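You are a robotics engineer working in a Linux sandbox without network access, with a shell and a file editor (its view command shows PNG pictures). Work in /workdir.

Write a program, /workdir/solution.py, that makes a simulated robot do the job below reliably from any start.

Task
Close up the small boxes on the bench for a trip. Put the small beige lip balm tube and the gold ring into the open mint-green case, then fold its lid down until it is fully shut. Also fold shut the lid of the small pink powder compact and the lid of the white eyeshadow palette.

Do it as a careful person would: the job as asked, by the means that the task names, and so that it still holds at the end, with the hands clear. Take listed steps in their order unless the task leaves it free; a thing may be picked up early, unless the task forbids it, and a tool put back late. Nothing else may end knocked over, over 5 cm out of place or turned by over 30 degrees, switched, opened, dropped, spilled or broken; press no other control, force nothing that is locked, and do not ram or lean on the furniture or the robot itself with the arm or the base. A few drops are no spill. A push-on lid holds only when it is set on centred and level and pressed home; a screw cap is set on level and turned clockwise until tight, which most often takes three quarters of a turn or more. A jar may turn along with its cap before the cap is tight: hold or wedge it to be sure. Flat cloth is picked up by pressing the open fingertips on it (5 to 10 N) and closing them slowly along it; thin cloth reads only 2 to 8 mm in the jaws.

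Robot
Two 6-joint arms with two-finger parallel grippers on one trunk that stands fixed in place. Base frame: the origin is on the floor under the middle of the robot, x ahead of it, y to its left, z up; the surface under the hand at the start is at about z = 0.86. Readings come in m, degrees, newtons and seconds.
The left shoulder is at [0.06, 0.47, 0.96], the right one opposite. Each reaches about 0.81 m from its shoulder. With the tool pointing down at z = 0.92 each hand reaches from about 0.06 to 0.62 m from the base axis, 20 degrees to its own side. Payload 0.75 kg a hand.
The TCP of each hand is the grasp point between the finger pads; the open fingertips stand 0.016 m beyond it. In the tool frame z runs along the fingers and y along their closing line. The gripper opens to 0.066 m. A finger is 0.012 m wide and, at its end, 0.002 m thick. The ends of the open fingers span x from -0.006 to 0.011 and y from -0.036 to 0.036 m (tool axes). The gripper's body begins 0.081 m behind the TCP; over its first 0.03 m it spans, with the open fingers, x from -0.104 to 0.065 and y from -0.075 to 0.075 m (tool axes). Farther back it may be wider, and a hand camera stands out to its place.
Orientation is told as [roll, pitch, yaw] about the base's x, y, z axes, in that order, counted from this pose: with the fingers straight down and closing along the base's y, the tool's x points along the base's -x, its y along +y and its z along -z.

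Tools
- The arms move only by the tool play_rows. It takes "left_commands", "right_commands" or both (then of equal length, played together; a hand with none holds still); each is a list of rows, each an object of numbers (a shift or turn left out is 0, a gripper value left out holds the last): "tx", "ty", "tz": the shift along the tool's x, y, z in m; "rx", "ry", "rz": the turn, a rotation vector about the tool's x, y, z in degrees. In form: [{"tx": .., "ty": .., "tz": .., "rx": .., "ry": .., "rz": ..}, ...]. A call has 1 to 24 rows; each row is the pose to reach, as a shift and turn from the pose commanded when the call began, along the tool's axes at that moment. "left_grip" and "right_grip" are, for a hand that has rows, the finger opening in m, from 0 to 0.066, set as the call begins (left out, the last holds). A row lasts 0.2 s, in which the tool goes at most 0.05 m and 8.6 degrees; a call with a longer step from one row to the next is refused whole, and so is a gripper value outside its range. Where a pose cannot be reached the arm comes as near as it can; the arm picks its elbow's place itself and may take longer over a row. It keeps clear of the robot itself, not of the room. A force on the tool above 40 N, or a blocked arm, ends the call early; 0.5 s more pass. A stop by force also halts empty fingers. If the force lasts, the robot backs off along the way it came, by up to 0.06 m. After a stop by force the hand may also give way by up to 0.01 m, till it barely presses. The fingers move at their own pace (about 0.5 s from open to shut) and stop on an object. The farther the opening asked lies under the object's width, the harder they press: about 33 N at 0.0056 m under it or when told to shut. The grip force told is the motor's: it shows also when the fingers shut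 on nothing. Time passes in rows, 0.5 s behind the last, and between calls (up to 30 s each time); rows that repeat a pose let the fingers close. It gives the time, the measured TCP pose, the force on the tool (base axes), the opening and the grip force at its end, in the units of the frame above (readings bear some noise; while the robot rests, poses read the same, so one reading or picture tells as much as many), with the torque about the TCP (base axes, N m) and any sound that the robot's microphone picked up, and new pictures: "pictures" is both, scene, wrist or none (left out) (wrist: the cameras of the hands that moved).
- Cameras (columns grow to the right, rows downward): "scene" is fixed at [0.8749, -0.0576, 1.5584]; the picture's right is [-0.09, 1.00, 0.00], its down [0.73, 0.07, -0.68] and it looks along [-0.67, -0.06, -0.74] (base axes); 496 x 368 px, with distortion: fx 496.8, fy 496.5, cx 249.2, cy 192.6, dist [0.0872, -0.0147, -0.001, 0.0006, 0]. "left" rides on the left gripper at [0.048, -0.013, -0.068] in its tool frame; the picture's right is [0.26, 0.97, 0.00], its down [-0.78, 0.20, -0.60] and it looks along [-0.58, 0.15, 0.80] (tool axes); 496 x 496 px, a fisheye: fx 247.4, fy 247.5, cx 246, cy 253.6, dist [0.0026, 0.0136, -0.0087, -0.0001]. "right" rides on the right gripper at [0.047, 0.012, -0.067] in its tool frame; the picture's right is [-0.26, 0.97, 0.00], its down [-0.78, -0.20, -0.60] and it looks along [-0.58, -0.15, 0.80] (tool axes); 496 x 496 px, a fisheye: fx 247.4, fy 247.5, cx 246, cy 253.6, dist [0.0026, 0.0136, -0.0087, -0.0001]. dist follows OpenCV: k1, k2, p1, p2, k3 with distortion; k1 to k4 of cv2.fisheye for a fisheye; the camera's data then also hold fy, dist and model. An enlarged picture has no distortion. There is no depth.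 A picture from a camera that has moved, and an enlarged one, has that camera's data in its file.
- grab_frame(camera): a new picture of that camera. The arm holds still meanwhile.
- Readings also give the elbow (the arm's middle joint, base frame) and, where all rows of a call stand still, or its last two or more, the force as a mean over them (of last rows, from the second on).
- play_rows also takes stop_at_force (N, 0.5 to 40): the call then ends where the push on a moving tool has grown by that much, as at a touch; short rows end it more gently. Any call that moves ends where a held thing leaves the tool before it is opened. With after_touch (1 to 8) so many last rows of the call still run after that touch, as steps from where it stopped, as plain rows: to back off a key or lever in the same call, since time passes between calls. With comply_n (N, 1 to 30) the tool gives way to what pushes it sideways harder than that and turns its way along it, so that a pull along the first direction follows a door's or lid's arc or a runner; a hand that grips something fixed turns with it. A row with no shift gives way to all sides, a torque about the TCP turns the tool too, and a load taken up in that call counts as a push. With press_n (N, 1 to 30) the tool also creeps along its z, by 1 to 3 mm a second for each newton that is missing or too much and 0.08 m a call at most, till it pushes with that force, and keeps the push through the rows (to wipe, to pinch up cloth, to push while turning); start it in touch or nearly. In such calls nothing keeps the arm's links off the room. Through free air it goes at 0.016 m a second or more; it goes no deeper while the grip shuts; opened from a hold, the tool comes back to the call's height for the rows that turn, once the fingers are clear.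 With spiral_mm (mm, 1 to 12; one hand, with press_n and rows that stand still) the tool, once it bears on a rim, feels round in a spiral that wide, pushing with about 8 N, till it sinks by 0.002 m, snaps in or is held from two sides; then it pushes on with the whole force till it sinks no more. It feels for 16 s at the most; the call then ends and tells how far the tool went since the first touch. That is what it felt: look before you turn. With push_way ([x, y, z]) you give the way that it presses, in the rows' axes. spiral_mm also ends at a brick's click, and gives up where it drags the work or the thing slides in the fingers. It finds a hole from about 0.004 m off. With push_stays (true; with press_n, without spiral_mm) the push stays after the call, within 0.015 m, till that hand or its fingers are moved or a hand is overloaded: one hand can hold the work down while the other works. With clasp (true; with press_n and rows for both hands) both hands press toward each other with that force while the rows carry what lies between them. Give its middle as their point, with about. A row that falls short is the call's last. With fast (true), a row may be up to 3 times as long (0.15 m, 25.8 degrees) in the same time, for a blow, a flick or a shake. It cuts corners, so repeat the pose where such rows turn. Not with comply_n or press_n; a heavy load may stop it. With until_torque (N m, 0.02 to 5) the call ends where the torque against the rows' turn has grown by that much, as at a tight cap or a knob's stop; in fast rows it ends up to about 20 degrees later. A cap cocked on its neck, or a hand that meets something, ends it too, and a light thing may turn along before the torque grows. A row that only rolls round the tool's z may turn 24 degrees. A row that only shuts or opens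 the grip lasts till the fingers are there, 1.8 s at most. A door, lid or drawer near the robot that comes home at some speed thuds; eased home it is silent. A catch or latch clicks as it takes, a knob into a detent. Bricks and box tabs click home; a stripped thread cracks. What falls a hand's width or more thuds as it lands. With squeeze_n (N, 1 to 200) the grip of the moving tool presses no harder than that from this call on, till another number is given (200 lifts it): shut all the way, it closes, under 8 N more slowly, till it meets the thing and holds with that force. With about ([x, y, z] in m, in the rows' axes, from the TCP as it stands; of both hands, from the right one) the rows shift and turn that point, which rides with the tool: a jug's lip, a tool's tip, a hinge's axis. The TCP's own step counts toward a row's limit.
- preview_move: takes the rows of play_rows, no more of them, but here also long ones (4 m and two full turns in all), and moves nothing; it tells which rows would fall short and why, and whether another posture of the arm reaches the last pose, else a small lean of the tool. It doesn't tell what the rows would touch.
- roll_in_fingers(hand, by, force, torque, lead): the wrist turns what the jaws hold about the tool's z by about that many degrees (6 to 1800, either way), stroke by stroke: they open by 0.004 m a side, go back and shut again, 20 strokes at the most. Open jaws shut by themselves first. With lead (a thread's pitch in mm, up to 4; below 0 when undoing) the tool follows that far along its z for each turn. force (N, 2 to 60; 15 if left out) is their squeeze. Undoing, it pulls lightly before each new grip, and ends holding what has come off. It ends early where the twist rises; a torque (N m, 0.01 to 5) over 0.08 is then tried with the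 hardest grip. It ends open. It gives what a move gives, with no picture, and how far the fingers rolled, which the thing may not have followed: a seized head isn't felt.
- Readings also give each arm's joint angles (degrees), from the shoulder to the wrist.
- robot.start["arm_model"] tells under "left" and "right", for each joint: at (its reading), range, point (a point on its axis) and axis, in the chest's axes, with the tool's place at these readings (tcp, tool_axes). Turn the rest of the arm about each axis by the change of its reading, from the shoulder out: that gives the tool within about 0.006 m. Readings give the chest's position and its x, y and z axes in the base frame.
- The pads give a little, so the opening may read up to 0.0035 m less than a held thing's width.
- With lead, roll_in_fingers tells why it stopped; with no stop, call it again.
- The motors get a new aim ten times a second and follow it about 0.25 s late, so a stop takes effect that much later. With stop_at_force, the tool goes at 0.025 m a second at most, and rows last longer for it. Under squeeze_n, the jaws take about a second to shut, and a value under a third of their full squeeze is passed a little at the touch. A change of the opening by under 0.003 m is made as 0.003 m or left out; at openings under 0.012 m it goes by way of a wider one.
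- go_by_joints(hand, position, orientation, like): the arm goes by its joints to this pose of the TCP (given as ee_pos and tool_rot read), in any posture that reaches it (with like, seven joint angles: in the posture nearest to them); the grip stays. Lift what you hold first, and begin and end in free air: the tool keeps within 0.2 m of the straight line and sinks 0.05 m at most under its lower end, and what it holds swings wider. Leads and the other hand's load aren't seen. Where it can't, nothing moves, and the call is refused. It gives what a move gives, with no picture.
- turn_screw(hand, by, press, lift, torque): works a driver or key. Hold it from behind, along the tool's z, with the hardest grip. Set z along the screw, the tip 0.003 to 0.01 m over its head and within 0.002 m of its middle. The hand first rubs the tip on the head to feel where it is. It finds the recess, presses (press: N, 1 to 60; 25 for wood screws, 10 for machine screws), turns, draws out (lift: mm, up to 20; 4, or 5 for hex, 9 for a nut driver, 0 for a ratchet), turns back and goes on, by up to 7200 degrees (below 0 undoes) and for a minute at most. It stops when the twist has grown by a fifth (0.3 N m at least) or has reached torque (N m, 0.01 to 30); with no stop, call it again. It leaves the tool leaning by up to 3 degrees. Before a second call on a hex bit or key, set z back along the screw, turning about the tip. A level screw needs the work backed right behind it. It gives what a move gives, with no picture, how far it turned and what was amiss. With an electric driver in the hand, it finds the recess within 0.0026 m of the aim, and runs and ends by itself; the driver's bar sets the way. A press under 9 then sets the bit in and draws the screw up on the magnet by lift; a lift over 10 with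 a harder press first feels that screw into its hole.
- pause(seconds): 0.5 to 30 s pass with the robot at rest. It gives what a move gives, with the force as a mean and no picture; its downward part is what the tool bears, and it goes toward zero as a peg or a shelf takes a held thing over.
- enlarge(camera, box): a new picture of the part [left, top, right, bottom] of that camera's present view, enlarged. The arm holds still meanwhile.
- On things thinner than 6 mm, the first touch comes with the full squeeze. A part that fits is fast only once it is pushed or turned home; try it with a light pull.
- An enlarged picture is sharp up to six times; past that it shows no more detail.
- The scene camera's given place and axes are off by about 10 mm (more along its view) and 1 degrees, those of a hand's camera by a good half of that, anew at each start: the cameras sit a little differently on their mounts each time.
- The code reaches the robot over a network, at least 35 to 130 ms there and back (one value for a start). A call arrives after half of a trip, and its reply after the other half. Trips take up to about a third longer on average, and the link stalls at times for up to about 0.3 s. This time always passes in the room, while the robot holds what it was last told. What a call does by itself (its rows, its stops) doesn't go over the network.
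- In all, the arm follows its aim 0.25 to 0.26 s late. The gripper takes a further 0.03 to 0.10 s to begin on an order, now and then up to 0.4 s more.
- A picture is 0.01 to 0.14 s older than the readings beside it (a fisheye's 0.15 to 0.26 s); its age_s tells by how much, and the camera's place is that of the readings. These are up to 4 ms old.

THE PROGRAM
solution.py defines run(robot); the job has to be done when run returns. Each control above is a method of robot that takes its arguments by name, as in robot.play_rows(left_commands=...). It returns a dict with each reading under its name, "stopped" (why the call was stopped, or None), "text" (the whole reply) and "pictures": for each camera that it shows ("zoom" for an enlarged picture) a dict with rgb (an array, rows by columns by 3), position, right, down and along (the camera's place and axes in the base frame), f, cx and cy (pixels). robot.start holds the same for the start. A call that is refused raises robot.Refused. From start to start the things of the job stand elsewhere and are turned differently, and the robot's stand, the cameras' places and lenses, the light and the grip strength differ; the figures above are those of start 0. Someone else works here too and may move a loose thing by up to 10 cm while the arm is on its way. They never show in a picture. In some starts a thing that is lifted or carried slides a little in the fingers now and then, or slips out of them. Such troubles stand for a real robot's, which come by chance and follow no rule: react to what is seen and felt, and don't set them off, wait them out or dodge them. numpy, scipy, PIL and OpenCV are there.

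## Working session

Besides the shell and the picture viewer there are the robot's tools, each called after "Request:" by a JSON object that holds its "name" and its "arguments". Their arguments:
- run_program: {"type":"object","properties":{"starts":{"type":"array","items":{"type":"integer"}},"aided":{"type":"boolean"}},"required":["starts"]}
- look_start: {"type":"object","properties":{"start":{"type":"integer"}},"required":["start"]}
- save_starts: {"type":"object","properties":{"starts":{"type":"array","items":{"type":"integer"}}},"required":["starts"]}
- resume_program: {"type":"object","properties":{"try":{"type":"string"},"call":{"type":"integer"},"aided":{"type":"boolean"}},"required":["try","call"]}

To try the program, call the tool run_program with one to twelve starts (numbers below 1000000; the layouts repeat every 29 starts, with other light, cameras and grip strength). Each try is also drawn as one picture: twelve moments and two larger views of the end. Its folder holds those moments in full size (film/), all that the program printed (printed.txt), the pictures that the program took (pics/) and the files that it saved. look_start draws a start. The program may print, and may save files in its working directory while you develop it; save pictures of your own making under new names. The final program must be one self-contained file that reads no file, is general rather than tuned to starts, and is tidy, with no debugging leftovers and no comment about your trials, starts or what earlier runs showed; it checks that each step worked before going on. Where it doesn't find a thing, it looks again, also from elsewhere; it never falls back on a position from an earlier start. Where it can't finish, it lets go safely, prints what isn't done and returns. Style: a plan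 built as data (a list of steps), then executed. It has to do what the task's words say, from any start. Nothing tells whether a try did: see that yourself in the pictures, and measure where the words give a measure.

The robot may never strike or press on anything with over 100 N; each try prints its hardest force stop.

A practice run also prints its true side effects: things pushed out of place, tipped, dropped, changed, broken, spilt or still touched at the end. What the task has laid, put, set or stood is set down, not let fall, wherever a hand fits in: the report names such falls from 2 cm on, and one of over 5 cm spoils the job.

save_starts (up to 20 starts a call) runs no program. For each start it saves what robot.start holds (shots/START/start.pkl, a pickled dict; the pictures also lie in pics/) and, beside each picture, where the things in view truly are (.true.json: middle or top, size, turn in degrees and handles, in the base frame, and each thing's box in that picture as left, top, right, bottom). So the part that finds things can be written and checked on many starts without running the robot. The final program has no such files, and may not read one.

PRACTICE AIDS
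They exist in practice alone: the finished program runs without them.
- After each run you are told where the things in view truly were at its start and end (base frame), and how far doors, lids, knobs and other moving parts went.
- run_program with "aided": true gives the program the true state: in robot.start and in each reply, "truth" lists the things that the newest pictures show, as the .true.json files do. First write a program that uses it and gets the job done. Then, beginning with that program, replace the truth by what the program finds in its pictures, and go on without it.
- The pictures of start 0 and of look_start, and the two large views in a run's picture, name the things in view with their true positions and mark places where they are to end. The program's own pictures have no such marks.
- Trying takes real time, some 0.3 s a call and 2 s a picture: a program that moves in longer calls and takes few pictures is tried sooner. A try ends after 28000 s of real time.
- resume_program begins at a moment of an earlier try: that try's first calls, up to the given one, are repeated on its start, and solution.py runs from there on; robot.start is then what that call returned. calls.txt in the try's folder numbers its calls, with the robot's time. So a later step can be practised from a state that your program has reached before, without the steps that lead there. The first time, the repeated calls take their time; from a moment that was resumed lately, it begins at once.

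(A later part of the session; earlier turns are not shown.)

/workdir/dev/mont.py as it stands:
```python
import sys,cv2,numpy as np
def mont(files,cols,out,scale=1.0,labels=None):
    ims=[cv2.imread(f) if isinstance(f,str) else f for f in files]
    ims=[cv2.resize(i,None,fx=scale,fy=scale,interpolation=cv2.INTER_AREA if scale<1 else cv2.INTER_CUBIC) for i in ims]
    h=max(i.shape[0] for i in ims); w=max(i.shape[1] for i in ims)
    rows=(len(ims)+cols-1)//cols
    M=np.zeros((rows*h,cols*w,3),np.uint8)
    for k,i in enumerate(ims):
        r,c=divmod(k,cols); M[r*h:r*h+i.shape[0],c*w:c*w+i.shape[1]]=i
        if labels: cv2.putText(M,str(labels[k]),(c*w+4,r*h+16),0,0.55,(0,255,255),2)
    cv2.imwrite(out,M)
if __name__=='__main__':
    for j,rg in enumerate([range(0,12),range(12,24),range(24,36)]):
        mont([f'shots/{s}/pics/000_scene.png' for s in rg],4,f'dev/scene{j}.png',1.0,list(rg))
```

View /workdir/dev/a.png

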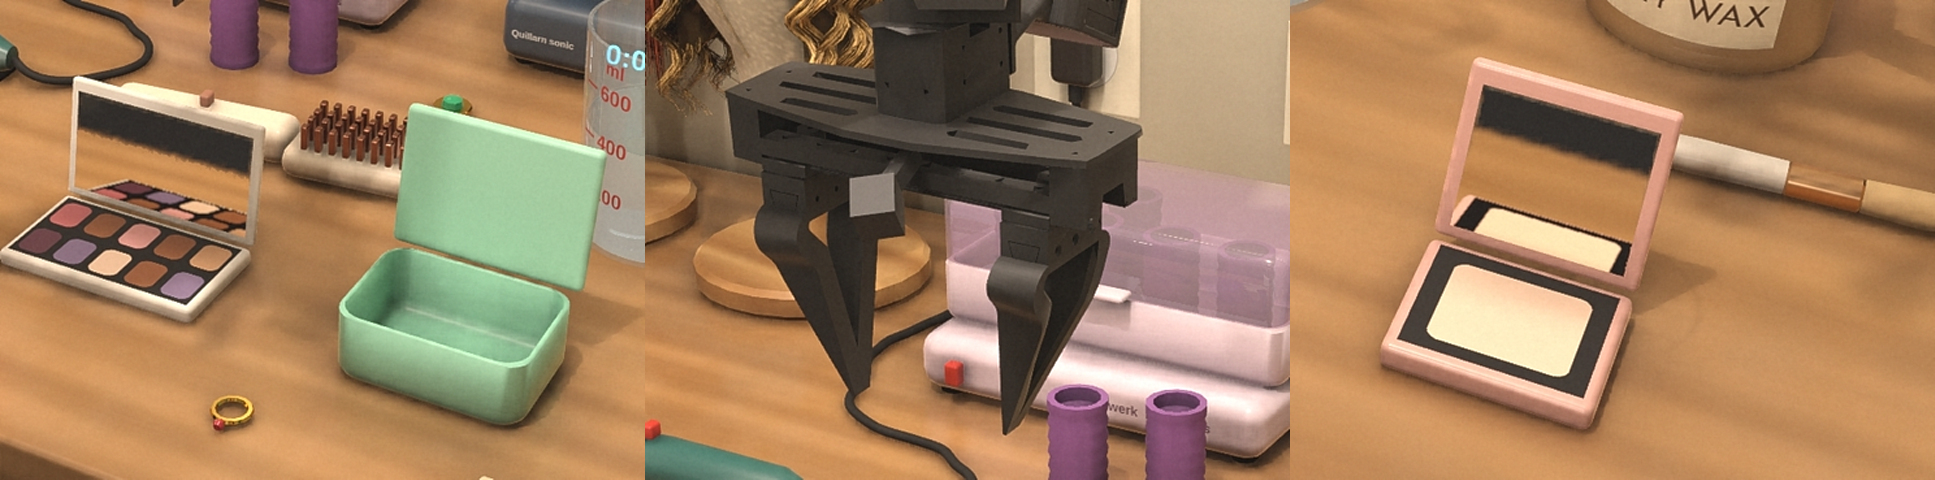

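View /workdir/dev/b.png

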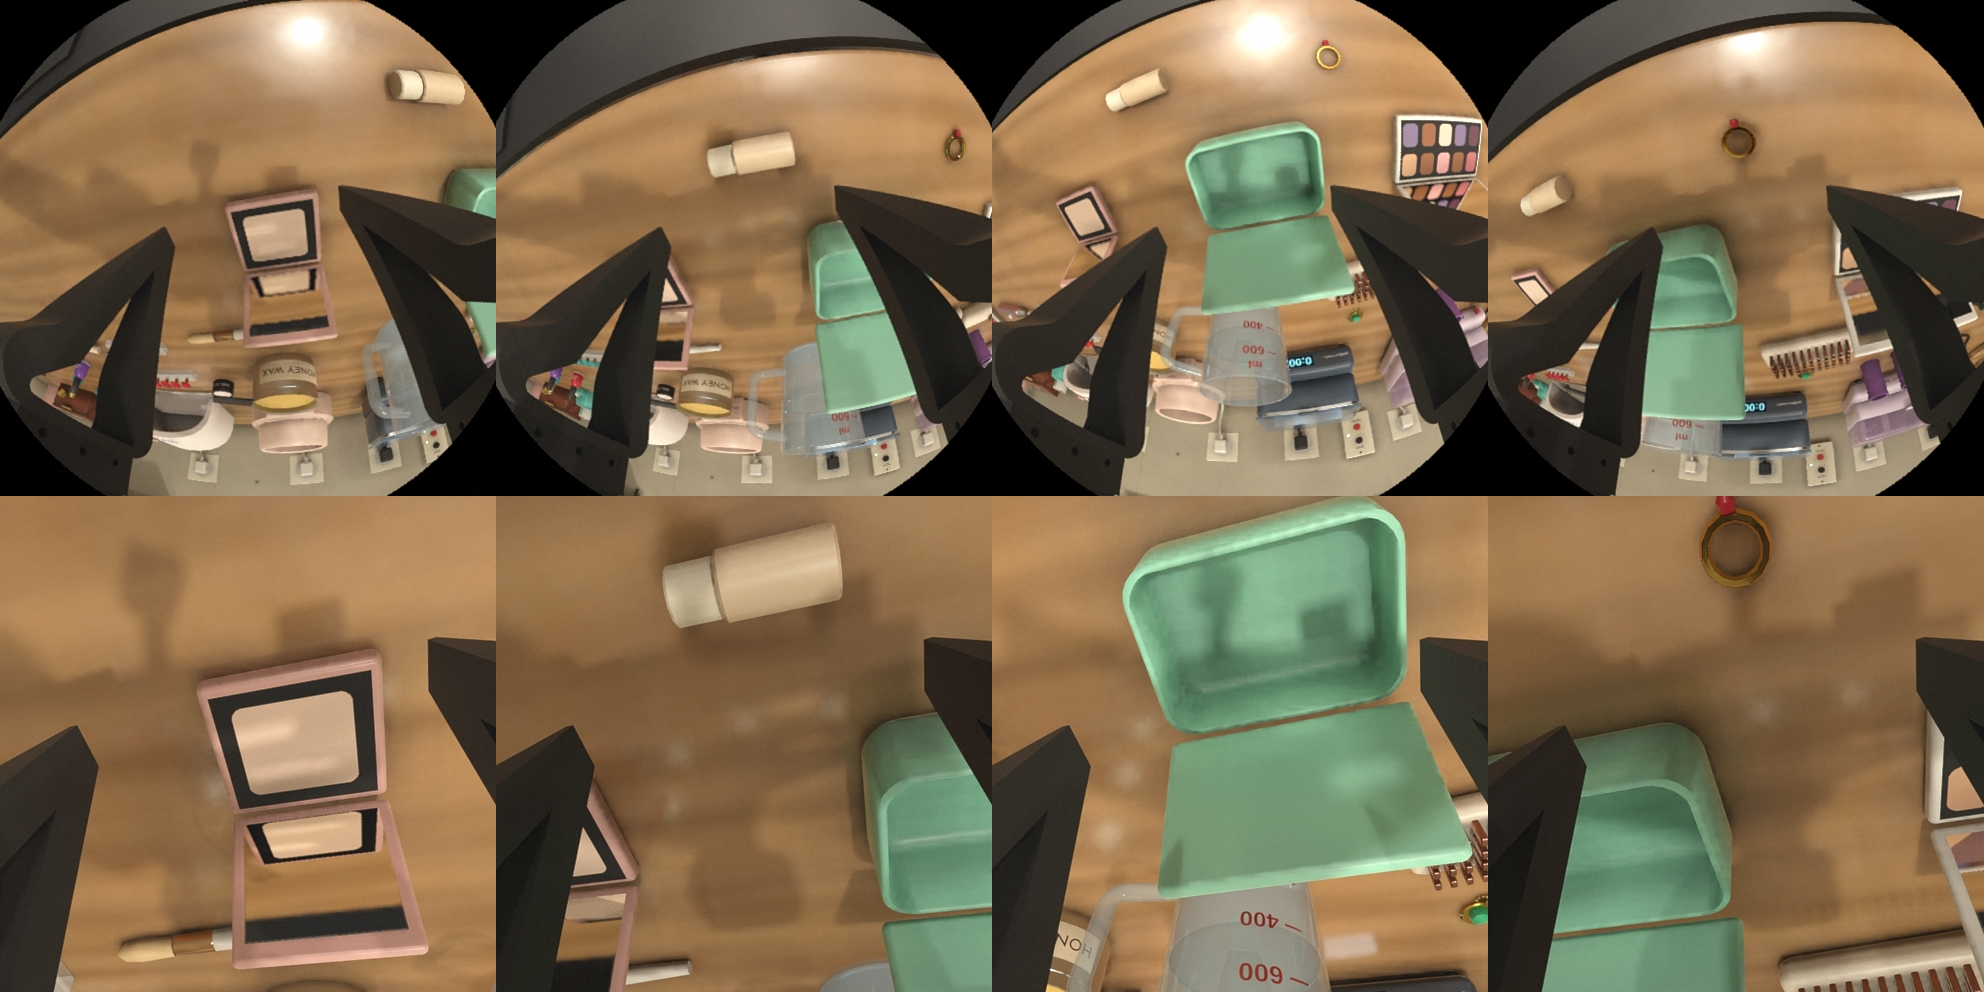

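```bash
cd /workdir; cat > dev/geo.py <<'E'
import numpy as np, cv2, pickle, json
from scipy.spatial.transform import Rotation as Rot
R0=np.diag([-1.,1,-1])
def rot(rpy): return Rot.from_euler('xyz',rpy,degrees=True).as_matrix()@R0
def camRt(p):
    R=np.array([p['right'],p['down'],p['along']],float).T
    u,_,vt=np.linalg.svd(R); return u@vt,np.array(p['position'],float)
def projc(p,X):
    X=np.atleast_2d(X); m=p.get('model')
    fy=p.get('fy',p['f'])
    if m=='fisheye':
        r=np.hypot(X[:,0],X[:,1])+1e-12; th=np.arctan2(r,X[:,2]); k=p['dist']; t2=th*th
        d=th*(1+t2*(k[0]+t2*(k[1]+t2*(k[2]+t2*k[3]))))/r
        return np.c_[p['f']*X[:,0]*d+p['cx'],fy*X[:,1]*d+p['cy']]
    x=X[:,0]/X[:,2]; y=X[:,1]/X[:,2]
    if m=='radial':
        k1,k2,p1,p2,k3=p['dist']; r2=x*x+y*y; s=1+r2*(k1+r2*(k2+r2*k3))
        x,y=x*s+2*p1*x*y+p2*(r2+2*x*x),y*s+p1*(r2+2*y*y)+2*p2*x*y
    return np.c_[p['f']*x+p['cx'],fy*y+p['cy']]
def proj(p,X,Rt=None):
    R,t=Rt or camRt(p); return projc(p,(np.atleast_2d(X)-t)@R)
def rect(a,b,z,n=12):
    c=np.array([[-a,-b],[a,-b],[a,b],[-a,b],[-a,-b]])/2
    P=np.vstack([np.linspace(c[i],c[i+1],n) for i in range(4)]); return np.c_[P,np.full(len(P),z)]
def draw(im,uv,col,s=1):
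    cv2.polylines(im,[np.round(((uv+0.5)*s-0.5)*16).astype(np.int32)],False,col,1,cv2.LINE_AA,4)
E
cat > dev/t1.py <<'E'
import sys; sys.path.insert(0,'dev')
from geo import *; from mont import mont
log=pickle.load(open('runs/003_start1/log.pkl','rb'))
ims=[]
for tag,r in log:
    if tag=='g':
        p=r['pictures']['right']; im=p['rgb'][...,::-1].copy()
        print([ (t['name'][:6],t.get('box')) for t in r['truth']][:4], r.keys())
        for c,(a,b,h) in [([.35,-.1],(.075,.105,.04)),([.35,-.3],(.062,.066,.01)),([.35,.1],(.07,.125,.01)),([.25,-.182],(.02,.052,.01)),([.258,-.02],(.026,.023,.003))]:
            draw(im,proj(p,rect(a,b,.86+h)+[*c,0]),(255,0,0))
        for t in r['truth']:
            if 'box' in t: b=t['box']; cv2.rectangle(im,b[:2],b[2:],(255,0,255))
        ims.append(im)
mont(ims,3,'dev/a.png')
E
python3 dev/t1.py | cut -c1-420
```

```text
[('lip ba', None), ('dentur', None), ('ring', None), ('dentur', None)] dict_keys(['stopped', 'text', 'taken', 'truth', 'pictures'])
[('lip ba', None), ('dentur', None), ('ring', None), ('dentur', None)] dict_keys(['stopped', 'text', 'taken', 'truth', 'pictures'])
[('lip ba', None), ('dentur', None), ('ring', None), ('dentur', None)] dict_keys(['stopped', 'text', 'taken', 'truth', 'pictures'])
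[('lip ba', None), ('dentur', None), ('ring', None), ('dentur', None)] dict_keys(['stopped', 'text', 'taken', 'truth', 'pictures'])
[('lip ba', None), ('dentur', None), ('ring', None), ('dentur', None)] dict_keys(['stopped', 'text', 'taken', 'truth', 'pictures'])
[('lip ba', None), ('dentur', None), ('ring', None), ('dentur', None)] dict_keys(['stopped', 'text', 'taken', 'truth', 'pictures'])
```

View /workdir/dev/a.png

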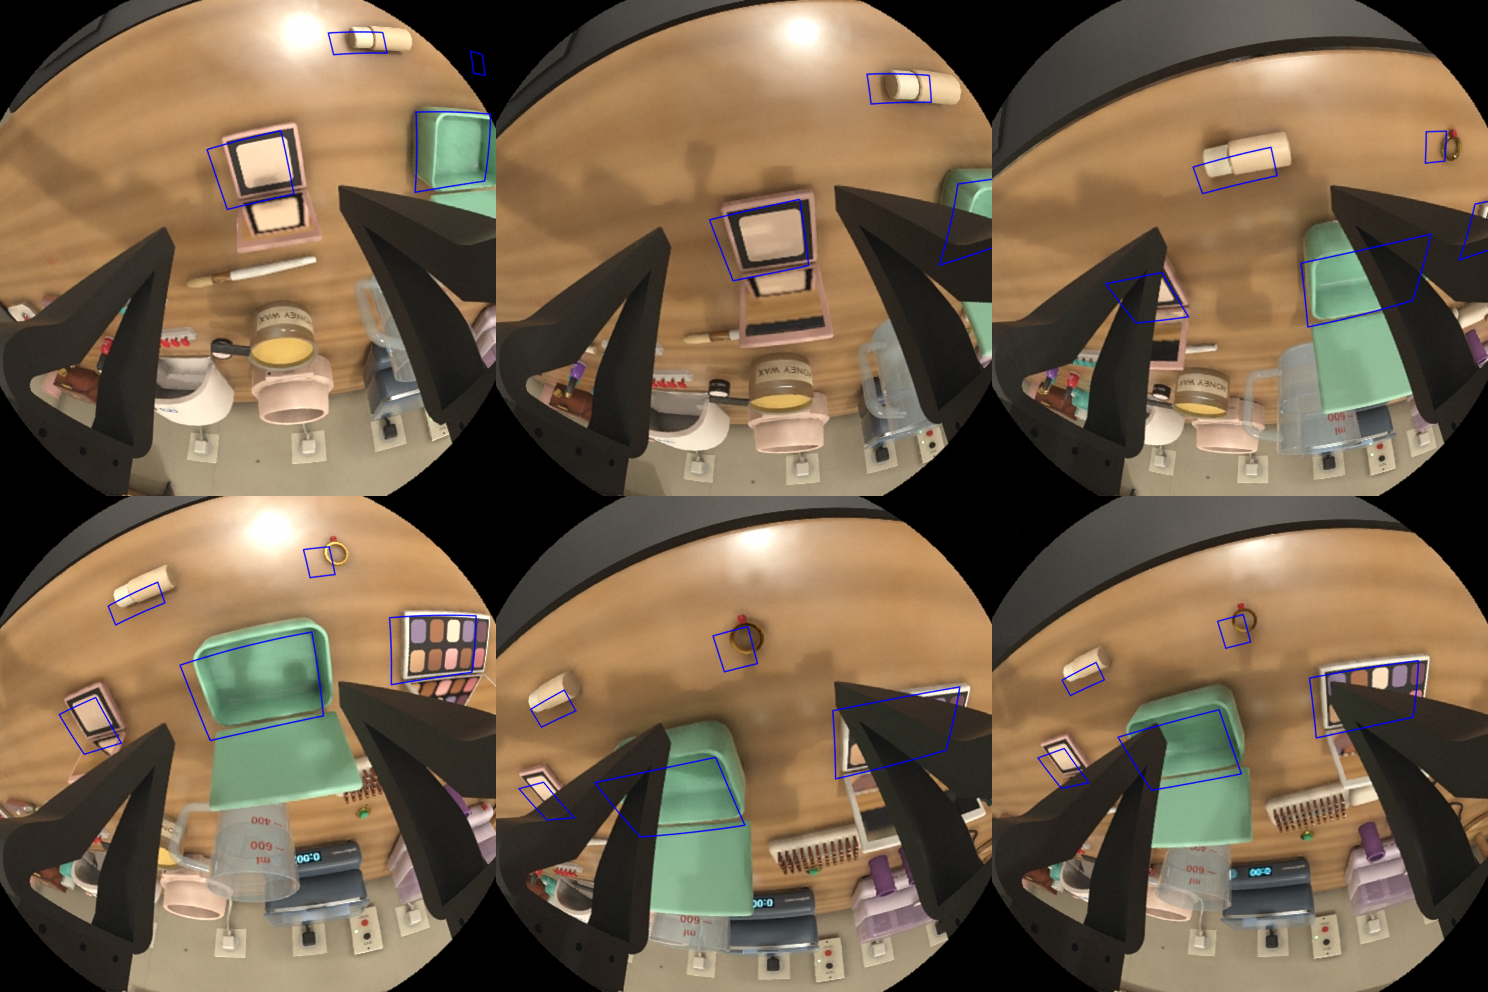

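```bash
cd /workdir; cat > dev/rig.py <<'E'
import numpy as np, pickle
from scipy.spatial.transform import Rotation as Rot
R0=np.diag([-1.,1,-1])
def rot(rpy): return Rot.from_euler('xyz',rpy,degrees=True).as_matrix()@R0
class Rig:
    def __init__(s,robot): s.robot=robot; s.r=robot.start; s.log=[('start',robot.start)]
    def keep(s,r,tag):
        if 'left_ee_pos' in r: s.r=r
        else: r=dict(s.r,**r)
        s.log.append((tag,r)); return r
    def pose(s,h): return np.array(s.r[h+'_ee_pos']),rot(s.r[h+'_tool_rot'])
    def move(s,h,p,R1,step=0.03,say=True,**kw):
        R1=np.array(R1,float)
        if R1.shape==(3,): R1=rot(R1)
        P,R=s.pose(h)
        d=R.T@(np.array(p)-P); w=Rot.from_matrix(R.T@R1).as_rotvec(degrees=True)
        n=int(max(1,np.ceil(np.linalg.norm(d)/step),np.ceil(np.linalg.norm(w)/8)))
        rows=[dict(zip(['tx','ty','tz','rx','ry','rz'],map(float,np.r_[d,w]*(k+1)/n))) for k in range(n)]
        r=s.keep(s.robot.play_rows(**{h+'_commands':rows},**kw),'move')
        if say: print(h,np.round(p,4),'->',np.round((np.array(r[h+'_ee_pos'])-p)*1000,1),r[h+'_tool_rot'],r[h+'_wrist_force'],r['stopped'],r['clock'],[l for l in r['text'].split('\n') if not l.startswith(('left','right','chest','clock'))])
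        return r
    def save(s): pickle.dump(s.log,open('log.pkl','wb'))
E
cat > solution.py <<'E'
import sys; sys.path.insert(0,'/workdir/dev')
from rig import *
from geo import proj
def run(robot):
    g=Rig(robot)
    T={t['name']:t for t in robot.start['truth']}
    c=np.array(T['denture case']['centre']); sc=robot.start['pictures']['scene']
    if abs(c[0]-0.35)<0.01 and abs(c[1]+0.1)<0.01:
        g.move('right',[0.35,-0.4,1.1],[0,0,0])
        p=np.array([0.3,0.0,1.05]); v=p+[0,0,.05]-sc['position']; v/=np.linalg.norm(v)
        z=np.array([0,0,-1.]); z-=v*(z@v); z/=np.linalg.norm(z)
        for k,R in enumerate([np.c_[np.cross(v,z),v,z],np.c_[-v,np.cross(z,-v),z]]):
            g.move('left',p,R); g.move('left',p,R)
            u=proj(sc,p-0.06*z)[0]
            g.keep(robot.enlarge(camera='scene',box=[int(u[0]-90),int(u[1]-67),int(u[0]+90),int(u[1]+67)]),'grip')
        g.move('left',p,R,left_grip=0.0); g.move('left',p,R)
        g.keep(robot.enlarge(camera='scene',box=[int(u[0]-90),int(u[1]-67),int(u[0]+90),int(u[1]+67)]),'grip')
        g.keep(robot.grab_frame(camera='left'),'gshut')
        g.move('left',p,R,left_grip=0.066)
    for h,s in [('right',-1),('left',1)]:
        o='left' if h=='right' else 'right'
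        g.move(o,[0.3,-s*0.42,1.12],[0,0,0])
        for d,rpy in [([-0.04,0,1.08],[0,0,0]),([-0.02,0.2*s,1.02],[0,0,0]),([-0.02,0.1*s,1.03],[0,-20,0]),([0.04,0.1*s,1.05],[0,20,0]),([-0.03,0,1.02],[0,0,0]),([-0.03,0,1.02],[0,-18,0]),([-0.08,0.08*s,1.0],[0,0,-s*45]),([-0.08,0.08*s,1.0],[0,0,-s*90]),([-0.08,0.08*s,1.0],[0,-18,-s*90]),([-0.08,0.0,1.02],[0,0,0]),([-0.06,-0.08*s,1.02],[0,0,s*60]),([-0.06,-0.08*s,1.02],[0,0,0])]:
            p=[c[0]+d[0],c[1]+d[1],d[2]]
            g.move(h,p,rpy,say=False); g.move(h,p,rpy)
            g.keep(robot.grab_frame(camera=h),'g')
        g.move(h,[0.3,s*0.42,1.12],[0,0,0])
    g.save()
E
```

```text
(no output)
```

Request:
{"name": "run_program", "arguments": {"starts": [1,29], "aided": true}}

```text
start 1: the program ran to its end; ended at 84 s after 88 calls; force stops 0; side effects: none; picture: runs/004_start1/film.png
truly, at the start (base frame, m): lip balm tube middle [0.25, -0.182, 0.87], turned -90.0 degrees; denture case middle [0.35, -0.1, 0.88], turned -90.0 degrees; ring middle [0.258, -0.02, 0.863], turned -90.0 degrees; denture case lid middle [0.398, -0.1, 0.938], turned to 100.0 degrees (shut 0.0, open 105.0); pink powder compact lid middle [0.389, -0.3, 0.901], turned to 100.0 degrees (shut 0.0, open 115.0); white eyeshadow palette lid middle [0.394, 0.1, 0.905], turned to 100.0 degrees (shut 0.0, open 115.0); powder compact middle [0.35, -0.3, 0.865], turned -90.0 degrees; eyeshadow palette middle [0.35, 0.1, 0.865], turned -90.0 degrees; gel brush middle [0.475, -0.345, 0.865], turned -86.0 degrees; measuring jug middle [0.518, -0.171, 0.925], turned -120.0 degrees; honey wax tin middle [0.571, -0.344, 0.89], turned -110.0 degrees; straightening brush middle [0.499, 0.075, 0.877], turned -84.0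 degrees; nail tip stand middle [0.5, -0.52, 0.873], turned -90.0 degrees; nail gel pot middle [0.63, -0.425, 0.871], turned -90.0 degrees; nail tip stand middle [0.59, -0.51, 0.873], turned -86.0 degrees; buffing bit middle [0.503, -0.605, 0.871], turned to 0.0 degrees (shut 0.0, open 360.0)
truly, at the end (base frame, m): lip balm tube middle [0.25, -0.182, 0.87], turned -90.0 degrees; denture case middle [0.35, -0.1, 0.88], turned -90.0 degrees; ring middle [0.258, -0.02, 0.863], turned -90.0 degrees; denture case lid middle [0.398, -0.1, 0.938], turned to 100.0 degrees (shut 0.0, open 105.0); pink powder compact lid middle [0.389, -0.3, 0.901], turned to 100.0 degrees (shut 0.0, open 115.0); white eyeshadow palette lid middle [0.394, 0.1, 0.905], turned to 100.0 degrees (shut 0.0, open 115.0); powder compact middle [0.35, -0.3, 0.865], turned -90.0 degrees; curling wand middle [0.495, 0.435, 0.877], turned 93.0 degrees; gel brush middle [0.475, -0.345, 0.865], turned -86.0 degrees; nail tip stand middle [0.5, -0.52, 0.873], turned -90.0 degrees; buffing bit middle [0.503, -0.605, 0.871], turned to 0.0 degrees (shut 0.0, open 360.0); honey wax tin middle [0.571, -0.344, 0.89], turned -110.0 degrees; nail tip stand middle [0.59, -0.51, 0.873], turned -86.0 degrees; measuring jug middle [0.518, -0.171, 0.925], turned -120.0 degrees; eyeshadow palette middle [0.35, 0.1, 0.865], turned -90.0 degrees; straightening brush switch middle [0.494, 0.13, 0.89], slid to 0.0 (shut 0.0, open 0.012)
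truly, parts that move: denture case lid turns from 0 (shut) to 105 (open) degrees: 100 at the start, 100 to 100 on the way, 100 at the end; pink powder compact lid turns from 0 (shut) to 115 (open) degrees: 100 at the start, 100 to 100 on the way, 100 at the end; white eyeshadow palette lid turns from 0 (shut) to 115 (open) degrees: 100 at the start, 100 to 100 on the way, 100 at the end; buffing bit turns from 0 (shut) to 360 (open) degrees: 0 at the start, 0 to 0 on the way, 0 at the end; straightening brush switch slides from 0 (shut) to 12 (open) mm: 0 at the start, 0 to 0 on the way, 0 at the end; nail buffer switch slides from 0 (shut) to 12 (open) mm: 0 at the start, 0 to 0 on the way, 0 at the end; ultrasonic start button slides from 0 (shut) to 3 (open) mm: -0 at the start, -0 to -0 on the way, -0 at the end; wax warmer dial turns from 0 (shut) to 140 (open) degrees: 0 at the start, 0 to 0 on the way, 0 at the end
, 0.1] [-11.6, -15.2, -10.2] None 18.8 []
right [ 0.33 -0.3   1.02] -> [ 0.1 -0.2 -0.9] [0.2, 0.5, -0.1] [12.2, 7.0, 3.9] None 21.8 []
right [ 0.33 -0.2   1.03] -> [0.1 2.5 1.6] [0.2, -20.6, 0.1] [-8.2, -10.7, -6.1] None 23.9 []
right [ 0.39 -0.2   1.05] -> [ 2.   1.3 -0.1] [-0.2, 20.0, -0.3] [-0.1, 0.3, 1.3] None 26.5 []
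right [ 0.32 -0.1   1.02] -> [-0.9 -0.1 -0.2] [0.1, -0.2, -0.2] [12.8, 17.4, 4.9] None 28.9 []
right [ 0.32 -0.1   1.02] -> [-1.1  0.7  0.1] [0.1, -18.3, 0.0] [8.3, 16.9, 4.6] None 30.9 []
right [ 0.27 -0.18  1.  ] -> [ 0.  -0.5  2.1] [0.1, -0.1, 45.1] [6.6, 10.5, 0.4] None 33.8 []
right [ 0.27 -0.18  1.  ] -> [-0.8 -2.6  0.1] [0.2, 0.1, 90.2] [-0.6, -1.6, -2.8] None 36.3 []
right [ 0.27 -0.18  1.  ] -> [ 0.4  0.4 -0.6] [0.2, -18.4, 90.1] [9.8, 11.3, 2.7] None 38.4 []
right [ 0.27 -0.1   1.02] -> [-0.6  0.3  0.1] [-0.1, 0.0, -0.2] [-6.9, -14.1, -6.5] None 42.2 []
right [ 0.29 -0.02  1.02] -> [-0.3  0.  -0.9] [-0.2, 0.0, -60.3] [-9.8, -21.3, -8.5] None 45.4 []
right [ 0.29 -0.02  1.02] -> [-0.4  0.6  0.2] [0.0, 0.2, 0.5] [-4.0, -5.8, -1.4] None 48.4 []
right [ 0.3  -0.42  1.12] -> [ 3.5  1.6 -5.3] [0.3, 0.6, 0.3] [7.7, 1.9, 0.7] None 51.8 []
right [ 0.3  -0.42  1.12] -> [ 0.1 -1.2 -1.1] [0.2, -0.1, 0.0] [6.7, 0.6, -2.4] None 52.5 []
left [ 0.31 -0.1   1.08] -> [ -4.5 122.6   8.9] [0.0, -1.0, 0.0] [-2.2, 4.6, 0.7] None 56.7 []
left [0.33 0.1  1.02] -> [ 0.   0.4 -0.3] [-0.1, 0.0, 0.0] [13.3, -20.1, 6.0] None 59.2 []
left [0.33 0.   1.03] -> [0.3 1.3 0.7] [0.1, -20.2, 0.2] [-9.9, 25.0, -8.7] None 61.5 []
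left [0.39 0.   1.05] -> [-42.   -1.2 -13.4] [-0.4, -6.5, 0.0] [-3.3, 5.0, -0.2] None 63.5 []
left [ 0.32 -0.1   1.02] -> [28.9 97.3  0.9] [0.9, -5.7, -0.1] [-3.5, 8.4, -7.4] None 65.1 []
left [ 0.32 -0.1   1.02] -> [25.2 95.2 13.4] [-0.2, -6.7, -0.2] [-4.0, 9.1, 0.0] None 66.7 []
left [ 0.27 -0.02  1.  ] -> [-1.  -1.2  0.2] [-0.2, -0.1, -45.3] [11.9, -28.4, 6.1] None 69.2 []
left [ 0.27 -0.02  1.  ] -> [-1.   1.   0.5] [-0.2, 0.0, -90.2] [1.5, -4.8, -3.8] None 71.8 []
left [ 0.27 -0.02  1.  ] -> [-0.2  0.2  0. ] [0.1, -18.1, -90.0] [12.0, -23.1, 5.8] None 73.8 []
left [ 0.27 -0.1   1.02] -> [ 0.1 33.4  9.2] [-4.7, -8.1, -32.2] [2.6, -2.6, 4.7] None 76.9 []
left [ 0.29 -0.18  1.02] -> [-20.3 113.9   8.3] [-4.9, -7.6, -29.7] [-3.3, 10.0, -0.9] None 78.4 []
left [ 0.29 -0.18  1.02] -> [-20.7 113.7   8.5] [-4.9, -7.7, -29.6] [-3.0, 9.5, -0.6] None 80.0 []
left [0.3  0.42 1.12] -> [-2.2 -2.6 -7.7] [-0.7, 1.0, 0.2] [6.4, -2.2, -1.6] None 84.1 []

start 29: the program ran to its end; ended at 66 s after 76 calls; force stops 0; side effects: none; picture: runs/004_start29/film.png
truly, at the start (base frame, m): lip balm tube middle [0.4, -0.182, 0.87], turned -90.0 degrees; denture case middle [0.5, -0.1, 0.88], turned -90.0 degrees; ring middle [0.408, -0.02, 0.863], turned -90.0 degrees; denture case lid middle [0.548, -0.1, 0.938], turned to 100.0 degrees (shut 0.0, open 105.0); pink powder compact lid middle [0.539, -0.3, 0.901], turned to 100.0 degrees (shut 0.0, open 115.0); white eyeshadow palette lid middle [0.544, 0.1, 0.905], turned to 100.0 degrees (shut 0.0, open 115.0); eyeshadow palette middle [0.5, 0.1, 0.865], turned -90.0 degrees; powder compact middle [0.5, -0.3, 0.865], turned -90.0 degrees; measuring jug middle [0.668, -0.171, 0.925], turned -120.0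 degrees; gel brush middle [0.625, -0.345, 0.865], turned -86.0 degrees; straightening brush middle [0.649, 0.075, 0.877], turned -84.0 degrees
truly, at the end (base frame, m): lip balm tube middle [0.4, -0.182, 0.87], turned -90.0 degrees; denture case middle [0.5, -0.1, 0.88], turned -90.0 degrees; ring middle [0.408, -0.02, 0.863], turned -90.0 degrees; denture case lid middle [0.548, -0.1, 0.938], turned to 100.0 degrees (shut 0.0, open 105.0); pink powder compact lid middle [0.539, -0.3, 0.901], turned to 100.0 degrees (shut 0.0, open 115.0); white eyeshadow palette lid middle [0.544, 0.1, 0.905], turned to 100.0 degrees (shut 0.0, open 115.0); powder compact middle [0.5, -0.3, 0.865], turned -90.0 degrees; gel brush middle [0.625, -0.345, 0.865], turned -86.0 degrees; nail tip stand middle [0.65, -0.52, 0.873], turned -90.0 degrees
truly, parts that move: denture case lid turns from 0 (shut) to 105 (open) degrees: 100 at the start, 100 to 100 on the way, 100 at the end; pink powder compact lid turns from 0 (shut) to 115 (open) degrees: 100 at the start, 100 to 100 on the way, 100 at the end; white eyeshadow palette lid turns from 0 (shut) to 115 (open) degrees: 100 at the start, 100 to 100 on the way, 100 at the end; ultrasonic start button slides from 0 (shut) to 3 (open) mm: -0 at the start, -0 to -0 on the way, -0 at the end; curling wand switch slides from 0 (shut) to 12 (open) mm: -0 at the start, -0 to -0 on the way, -0 at the end; straightening brush switch slides from 0 (shut) to 12 (open) mm: 0 at the start, 0 to 0 on the way, 0 at the end
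 None 5.6 []
right [ 0.48 -0.3   1.02] -> [ 0.3 -2.8 -0.5] [0.0, 0.0, -0.2] [20.9, 7.4, 4.1] None 8.6 []
right [ 0.48 -0.2   1.03] -> [-0.3  0.8  3.3] [0.1, -20.7, 0.3] [8.4, 6.5, 3.8] None 10.9 []
right [ 0.54 -0.2   1.05] -> [-28.1  -0.6  -1.1] [0.6, 2.4, -0.4] [4.2, 2.4, 3.6] None 13.2 []
right [ 0.47 -0.1   1.02] -> [  2.  -11.8   6.7] [0.4, -0.4, 0.0] [-6.4, -6.2, -0.3] None 15.6 []
right [ 0.47 -0.1   1.02] -> [ 0.3 -0.9  0.2] [-0.2, -18.4, -0.3] [20.3, 20.8, 6.3] None 17.8 []
right [ 0.42 -0.18  1.  ] -> [-2.2 -2.2  2. ] [0.3, 0.1, 45.1] [-0.6, 0.8, -5.5] None 20.6 []
right [ 0.42 -0.18  1.  ] -> [ 0.  -1.3  5.8] [-0.3, -0.3, 90.2] [-2.3, -1.8, 0.8] None 23.3 []
right [ 0.42 -0.18  1.  ] -> [ 0.3  0.3 -0.7] [0.1, -18.3, 89.9] [16.9, 11.7, 3.5] None 25.3 []
right [ 0.42 -0.1   1.02] -> [-0.8  1.1  0.9] [-0.1, -0.1, -0.1] [-20.2, -19.8, -10.3] None 29.1 []
right [ 0.44 -0.02  1.02] -> [-10.5 -46.3  -2.1] [-0.3, 0.0, -26.5] [-4.7, -6.9, 0.0] None 31.4 []
right [ 0.44 -0.02  1.02] -> [-11.3 -44.7  -2.4] [-0.2, -0.1, -25.2] [-3.8, -5.5, 0.4] None 33.0 []
right [ 0.3  -0.42  1.12] -> [ 6.8  0.2 -5.3] [0.7, 0.7, 0.7] [11.8, 2.5, 6.9] None 36.6 []
right [ 0.3  -0.42  1.12] -> [ 0.  -1.9 -0.1] [0.1, 0.2, -0.1] [9.9, 1.0, 4.1] None 37.4 []
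left [ 0.46 -0.1   1.08] -> [-62.3 193.5  14.5] [0.0, -0.2, -0.3] [-2.3, 4.5, 0.0] None 41.3 []
left [0.48 0.1  1.02] -> [-38.8  -1.1  29.3] [0.2, 0.0, -0.2] [-4.1, 2.9, 2.1] None 43.3 []
left [0.48 0.   1.03] -> [-35.   91.9  15.2] [0.0, -2.0, -0.1] [-2.2, 4.0, 3.9] None 44.9 []
left [0.54 0.   1.05] -> [-94.9  91.7  -4.9] [-0.1, -2.0, -0.1] [-1.8, 3.1, 2.2] None 46.7 []
left [ 0.47 -0.1   1.02] -> [-25.3 189.6  24.3] [-0.2, -2.2, -0.1] [-1.7, 3.0, 3.2] None 48.3 []
left [ 0.47 -0.1   1.02] -> [-26.1 186.6  23.5] [-0.4, -2.5, -0.1] [-1.7, 2.5, 3.9] None 49.9 []
left [ 0.42 -0.02  1.  ] -> [20.  97.1 35.5] [-0.3, -2.4, -4.5] [-1.9, 2.2, 3.5] None 51.6 []
left [ 0.42 -0.02  1.  ] -> [15.  85.6  9.3] [0.9, -1.1, -15.8] [20.4, -19.9, 5.6] None 53.4 []
left [ 0.42 -0.02  1.  ] -> [-0.2 -0.4  5.7] [0.6, -18.4, -90.8] [-1.0, 1.3, 3.8] None 56.9 []
left [ 0.42 -0.1   1.02] -> [ -1.1  78.2 -21. ] [-0.4, -17.7, -88.3] [-5.3, 6.7, -0.6] None 58.7 []
left [ 0.44 -0.18  1.02] -> [-22.9 154.5 -29.3] [-1.6, -16.8, -82.6] [3.5, -0.7, -0.5] None 60.4 []
left [ 0.44 -0.18  1.02] -> [-23.4 154.1 -20.7] [-1.3, -17.5, -81.6] [-1.8, 4.4, 1.2] None 62.1 []
left [0.3  0.42 1.12] -> [ 1.3 -2.2 -2.1] [-0.7, 0.3, 0.2] [11.1, -2.0, 4.6] None 66.3 []
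```

```bash
cd /workdir; cat > dev/t2.py <<'E'
import sys; sys.path.insert(0,'dev')
from geo import *; from mont import mont
log=pickle.load(open('runs/004_start1/log.pkl','rb'))
ims=[]
k=0
for tag,r in log:
    if tag=='grip':
        p=r['pictures']['zoom']; P=np.array(r['left_ee_pos']); R=rot(r['left_tool_rot'])
        s=3 # px per mm
        a,b=np.meshgrid(np.arange(-120*s,90*s)/s/1000,np.arange(-150*s,40*s)/s/1000)
        if k==0: X=np.c_[a.ravel(),np.zeros(a.size),b.ravel()]
        else: X=np.c_[np.zeros(a.size),a.ravel()+0.015,b.ravel()]
        uv=proj(p,X@R.T+P).astype(np.float32)
        im=cv2.remap(p['rgb'][...,::-1].copy(),uv[:,0].reshape(a.shape),uv[:,1].reshape(a.shape),cv2.INTER_CUBIC)
        im=(255*(im/255.)**0.55).astype(np.uint8)
        for v in range(-120,90,10):
            for w in range(-150,40,10):
                cv2.circle(im,((v+120)*s,(w+150)*s),2 if (v%50==0 and w%50==0) else 1,(0,0,255) if (v%50==0 and w%50==0) else (0,255,255),-1)
        ims.append(im); k+=1
mont(ims,3,'dev/a.png')
E
python3 dev/t2.py
```

```text
(no output)
```

View /workdir/dev/a.png

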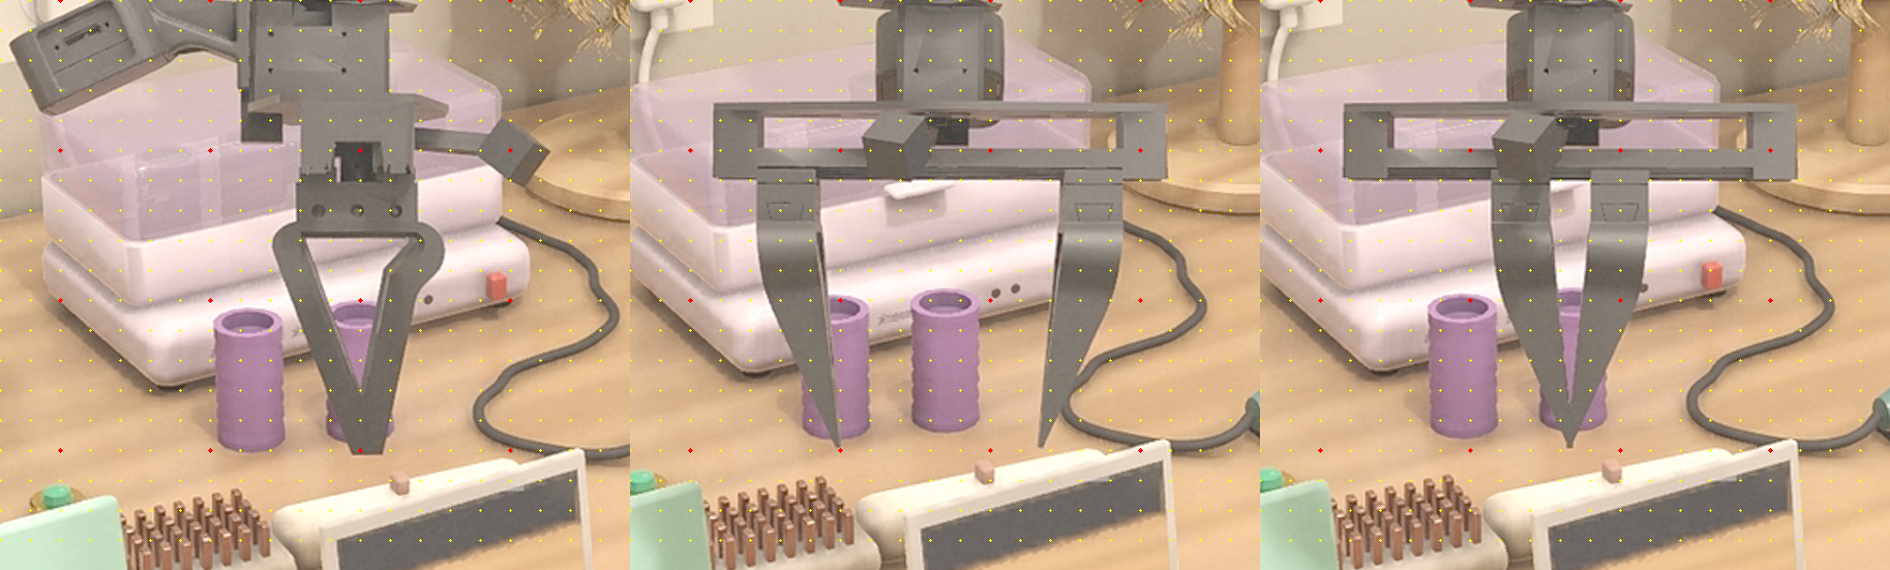

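```bash
cd /workdir
cat > dev/t3.py <<'E'
import sys; sys.path.insert(0,'dev')
from geo import *; from mont import mont
ims=[]
for s,c in [(2,'right'),(13,'left'),(14,'scene'),(19,'right')]:
    p=pickle.load(open(f'shots/{s}/start.pkl','rb'))['pictures'][c]
    rgb=cv2.GaussianBlur(p['rgb'].astype(np.float32),(0,0),0.7)+4
    L=np.log(rgb); a=L[...,0]-L[...,1]; b=L[...,2]-L[...,1]
    m=(a>0.15)&(b<-0.25)&(rgb[...,1]>50)
    a0,b0=np.median(a[m]),np.median(b[m]); print(s,a0,b0,np.median(rgb[m],axis=0))
    f=lambda x:cv2.applyColorMap(np.clip(128+x*128/0.6,0,255).astype(np.uint8),cv2.COLORMAP_JET)
    ims.append([p['rgb'][...,::-1].copy(),f(a-a0),f(b-b0)])
mont([ims[j][i] for i in range(3) for j in range(4)],4,'dev/a.png',0.9)
E
python3 dev/t3.py
```

```text
2 0.32867527 -0.41620016 [164.91063  118.334045  77.960785]
13 0.26880217 -0.35840583 [188.69963 143.79074  99.99843]
14 0.28061557 -0.39132094 [182.5765  136.98264  91.2816 ]
19 0.25250626 -0.4166894 [199.12654 154.3083  101.54754]
```

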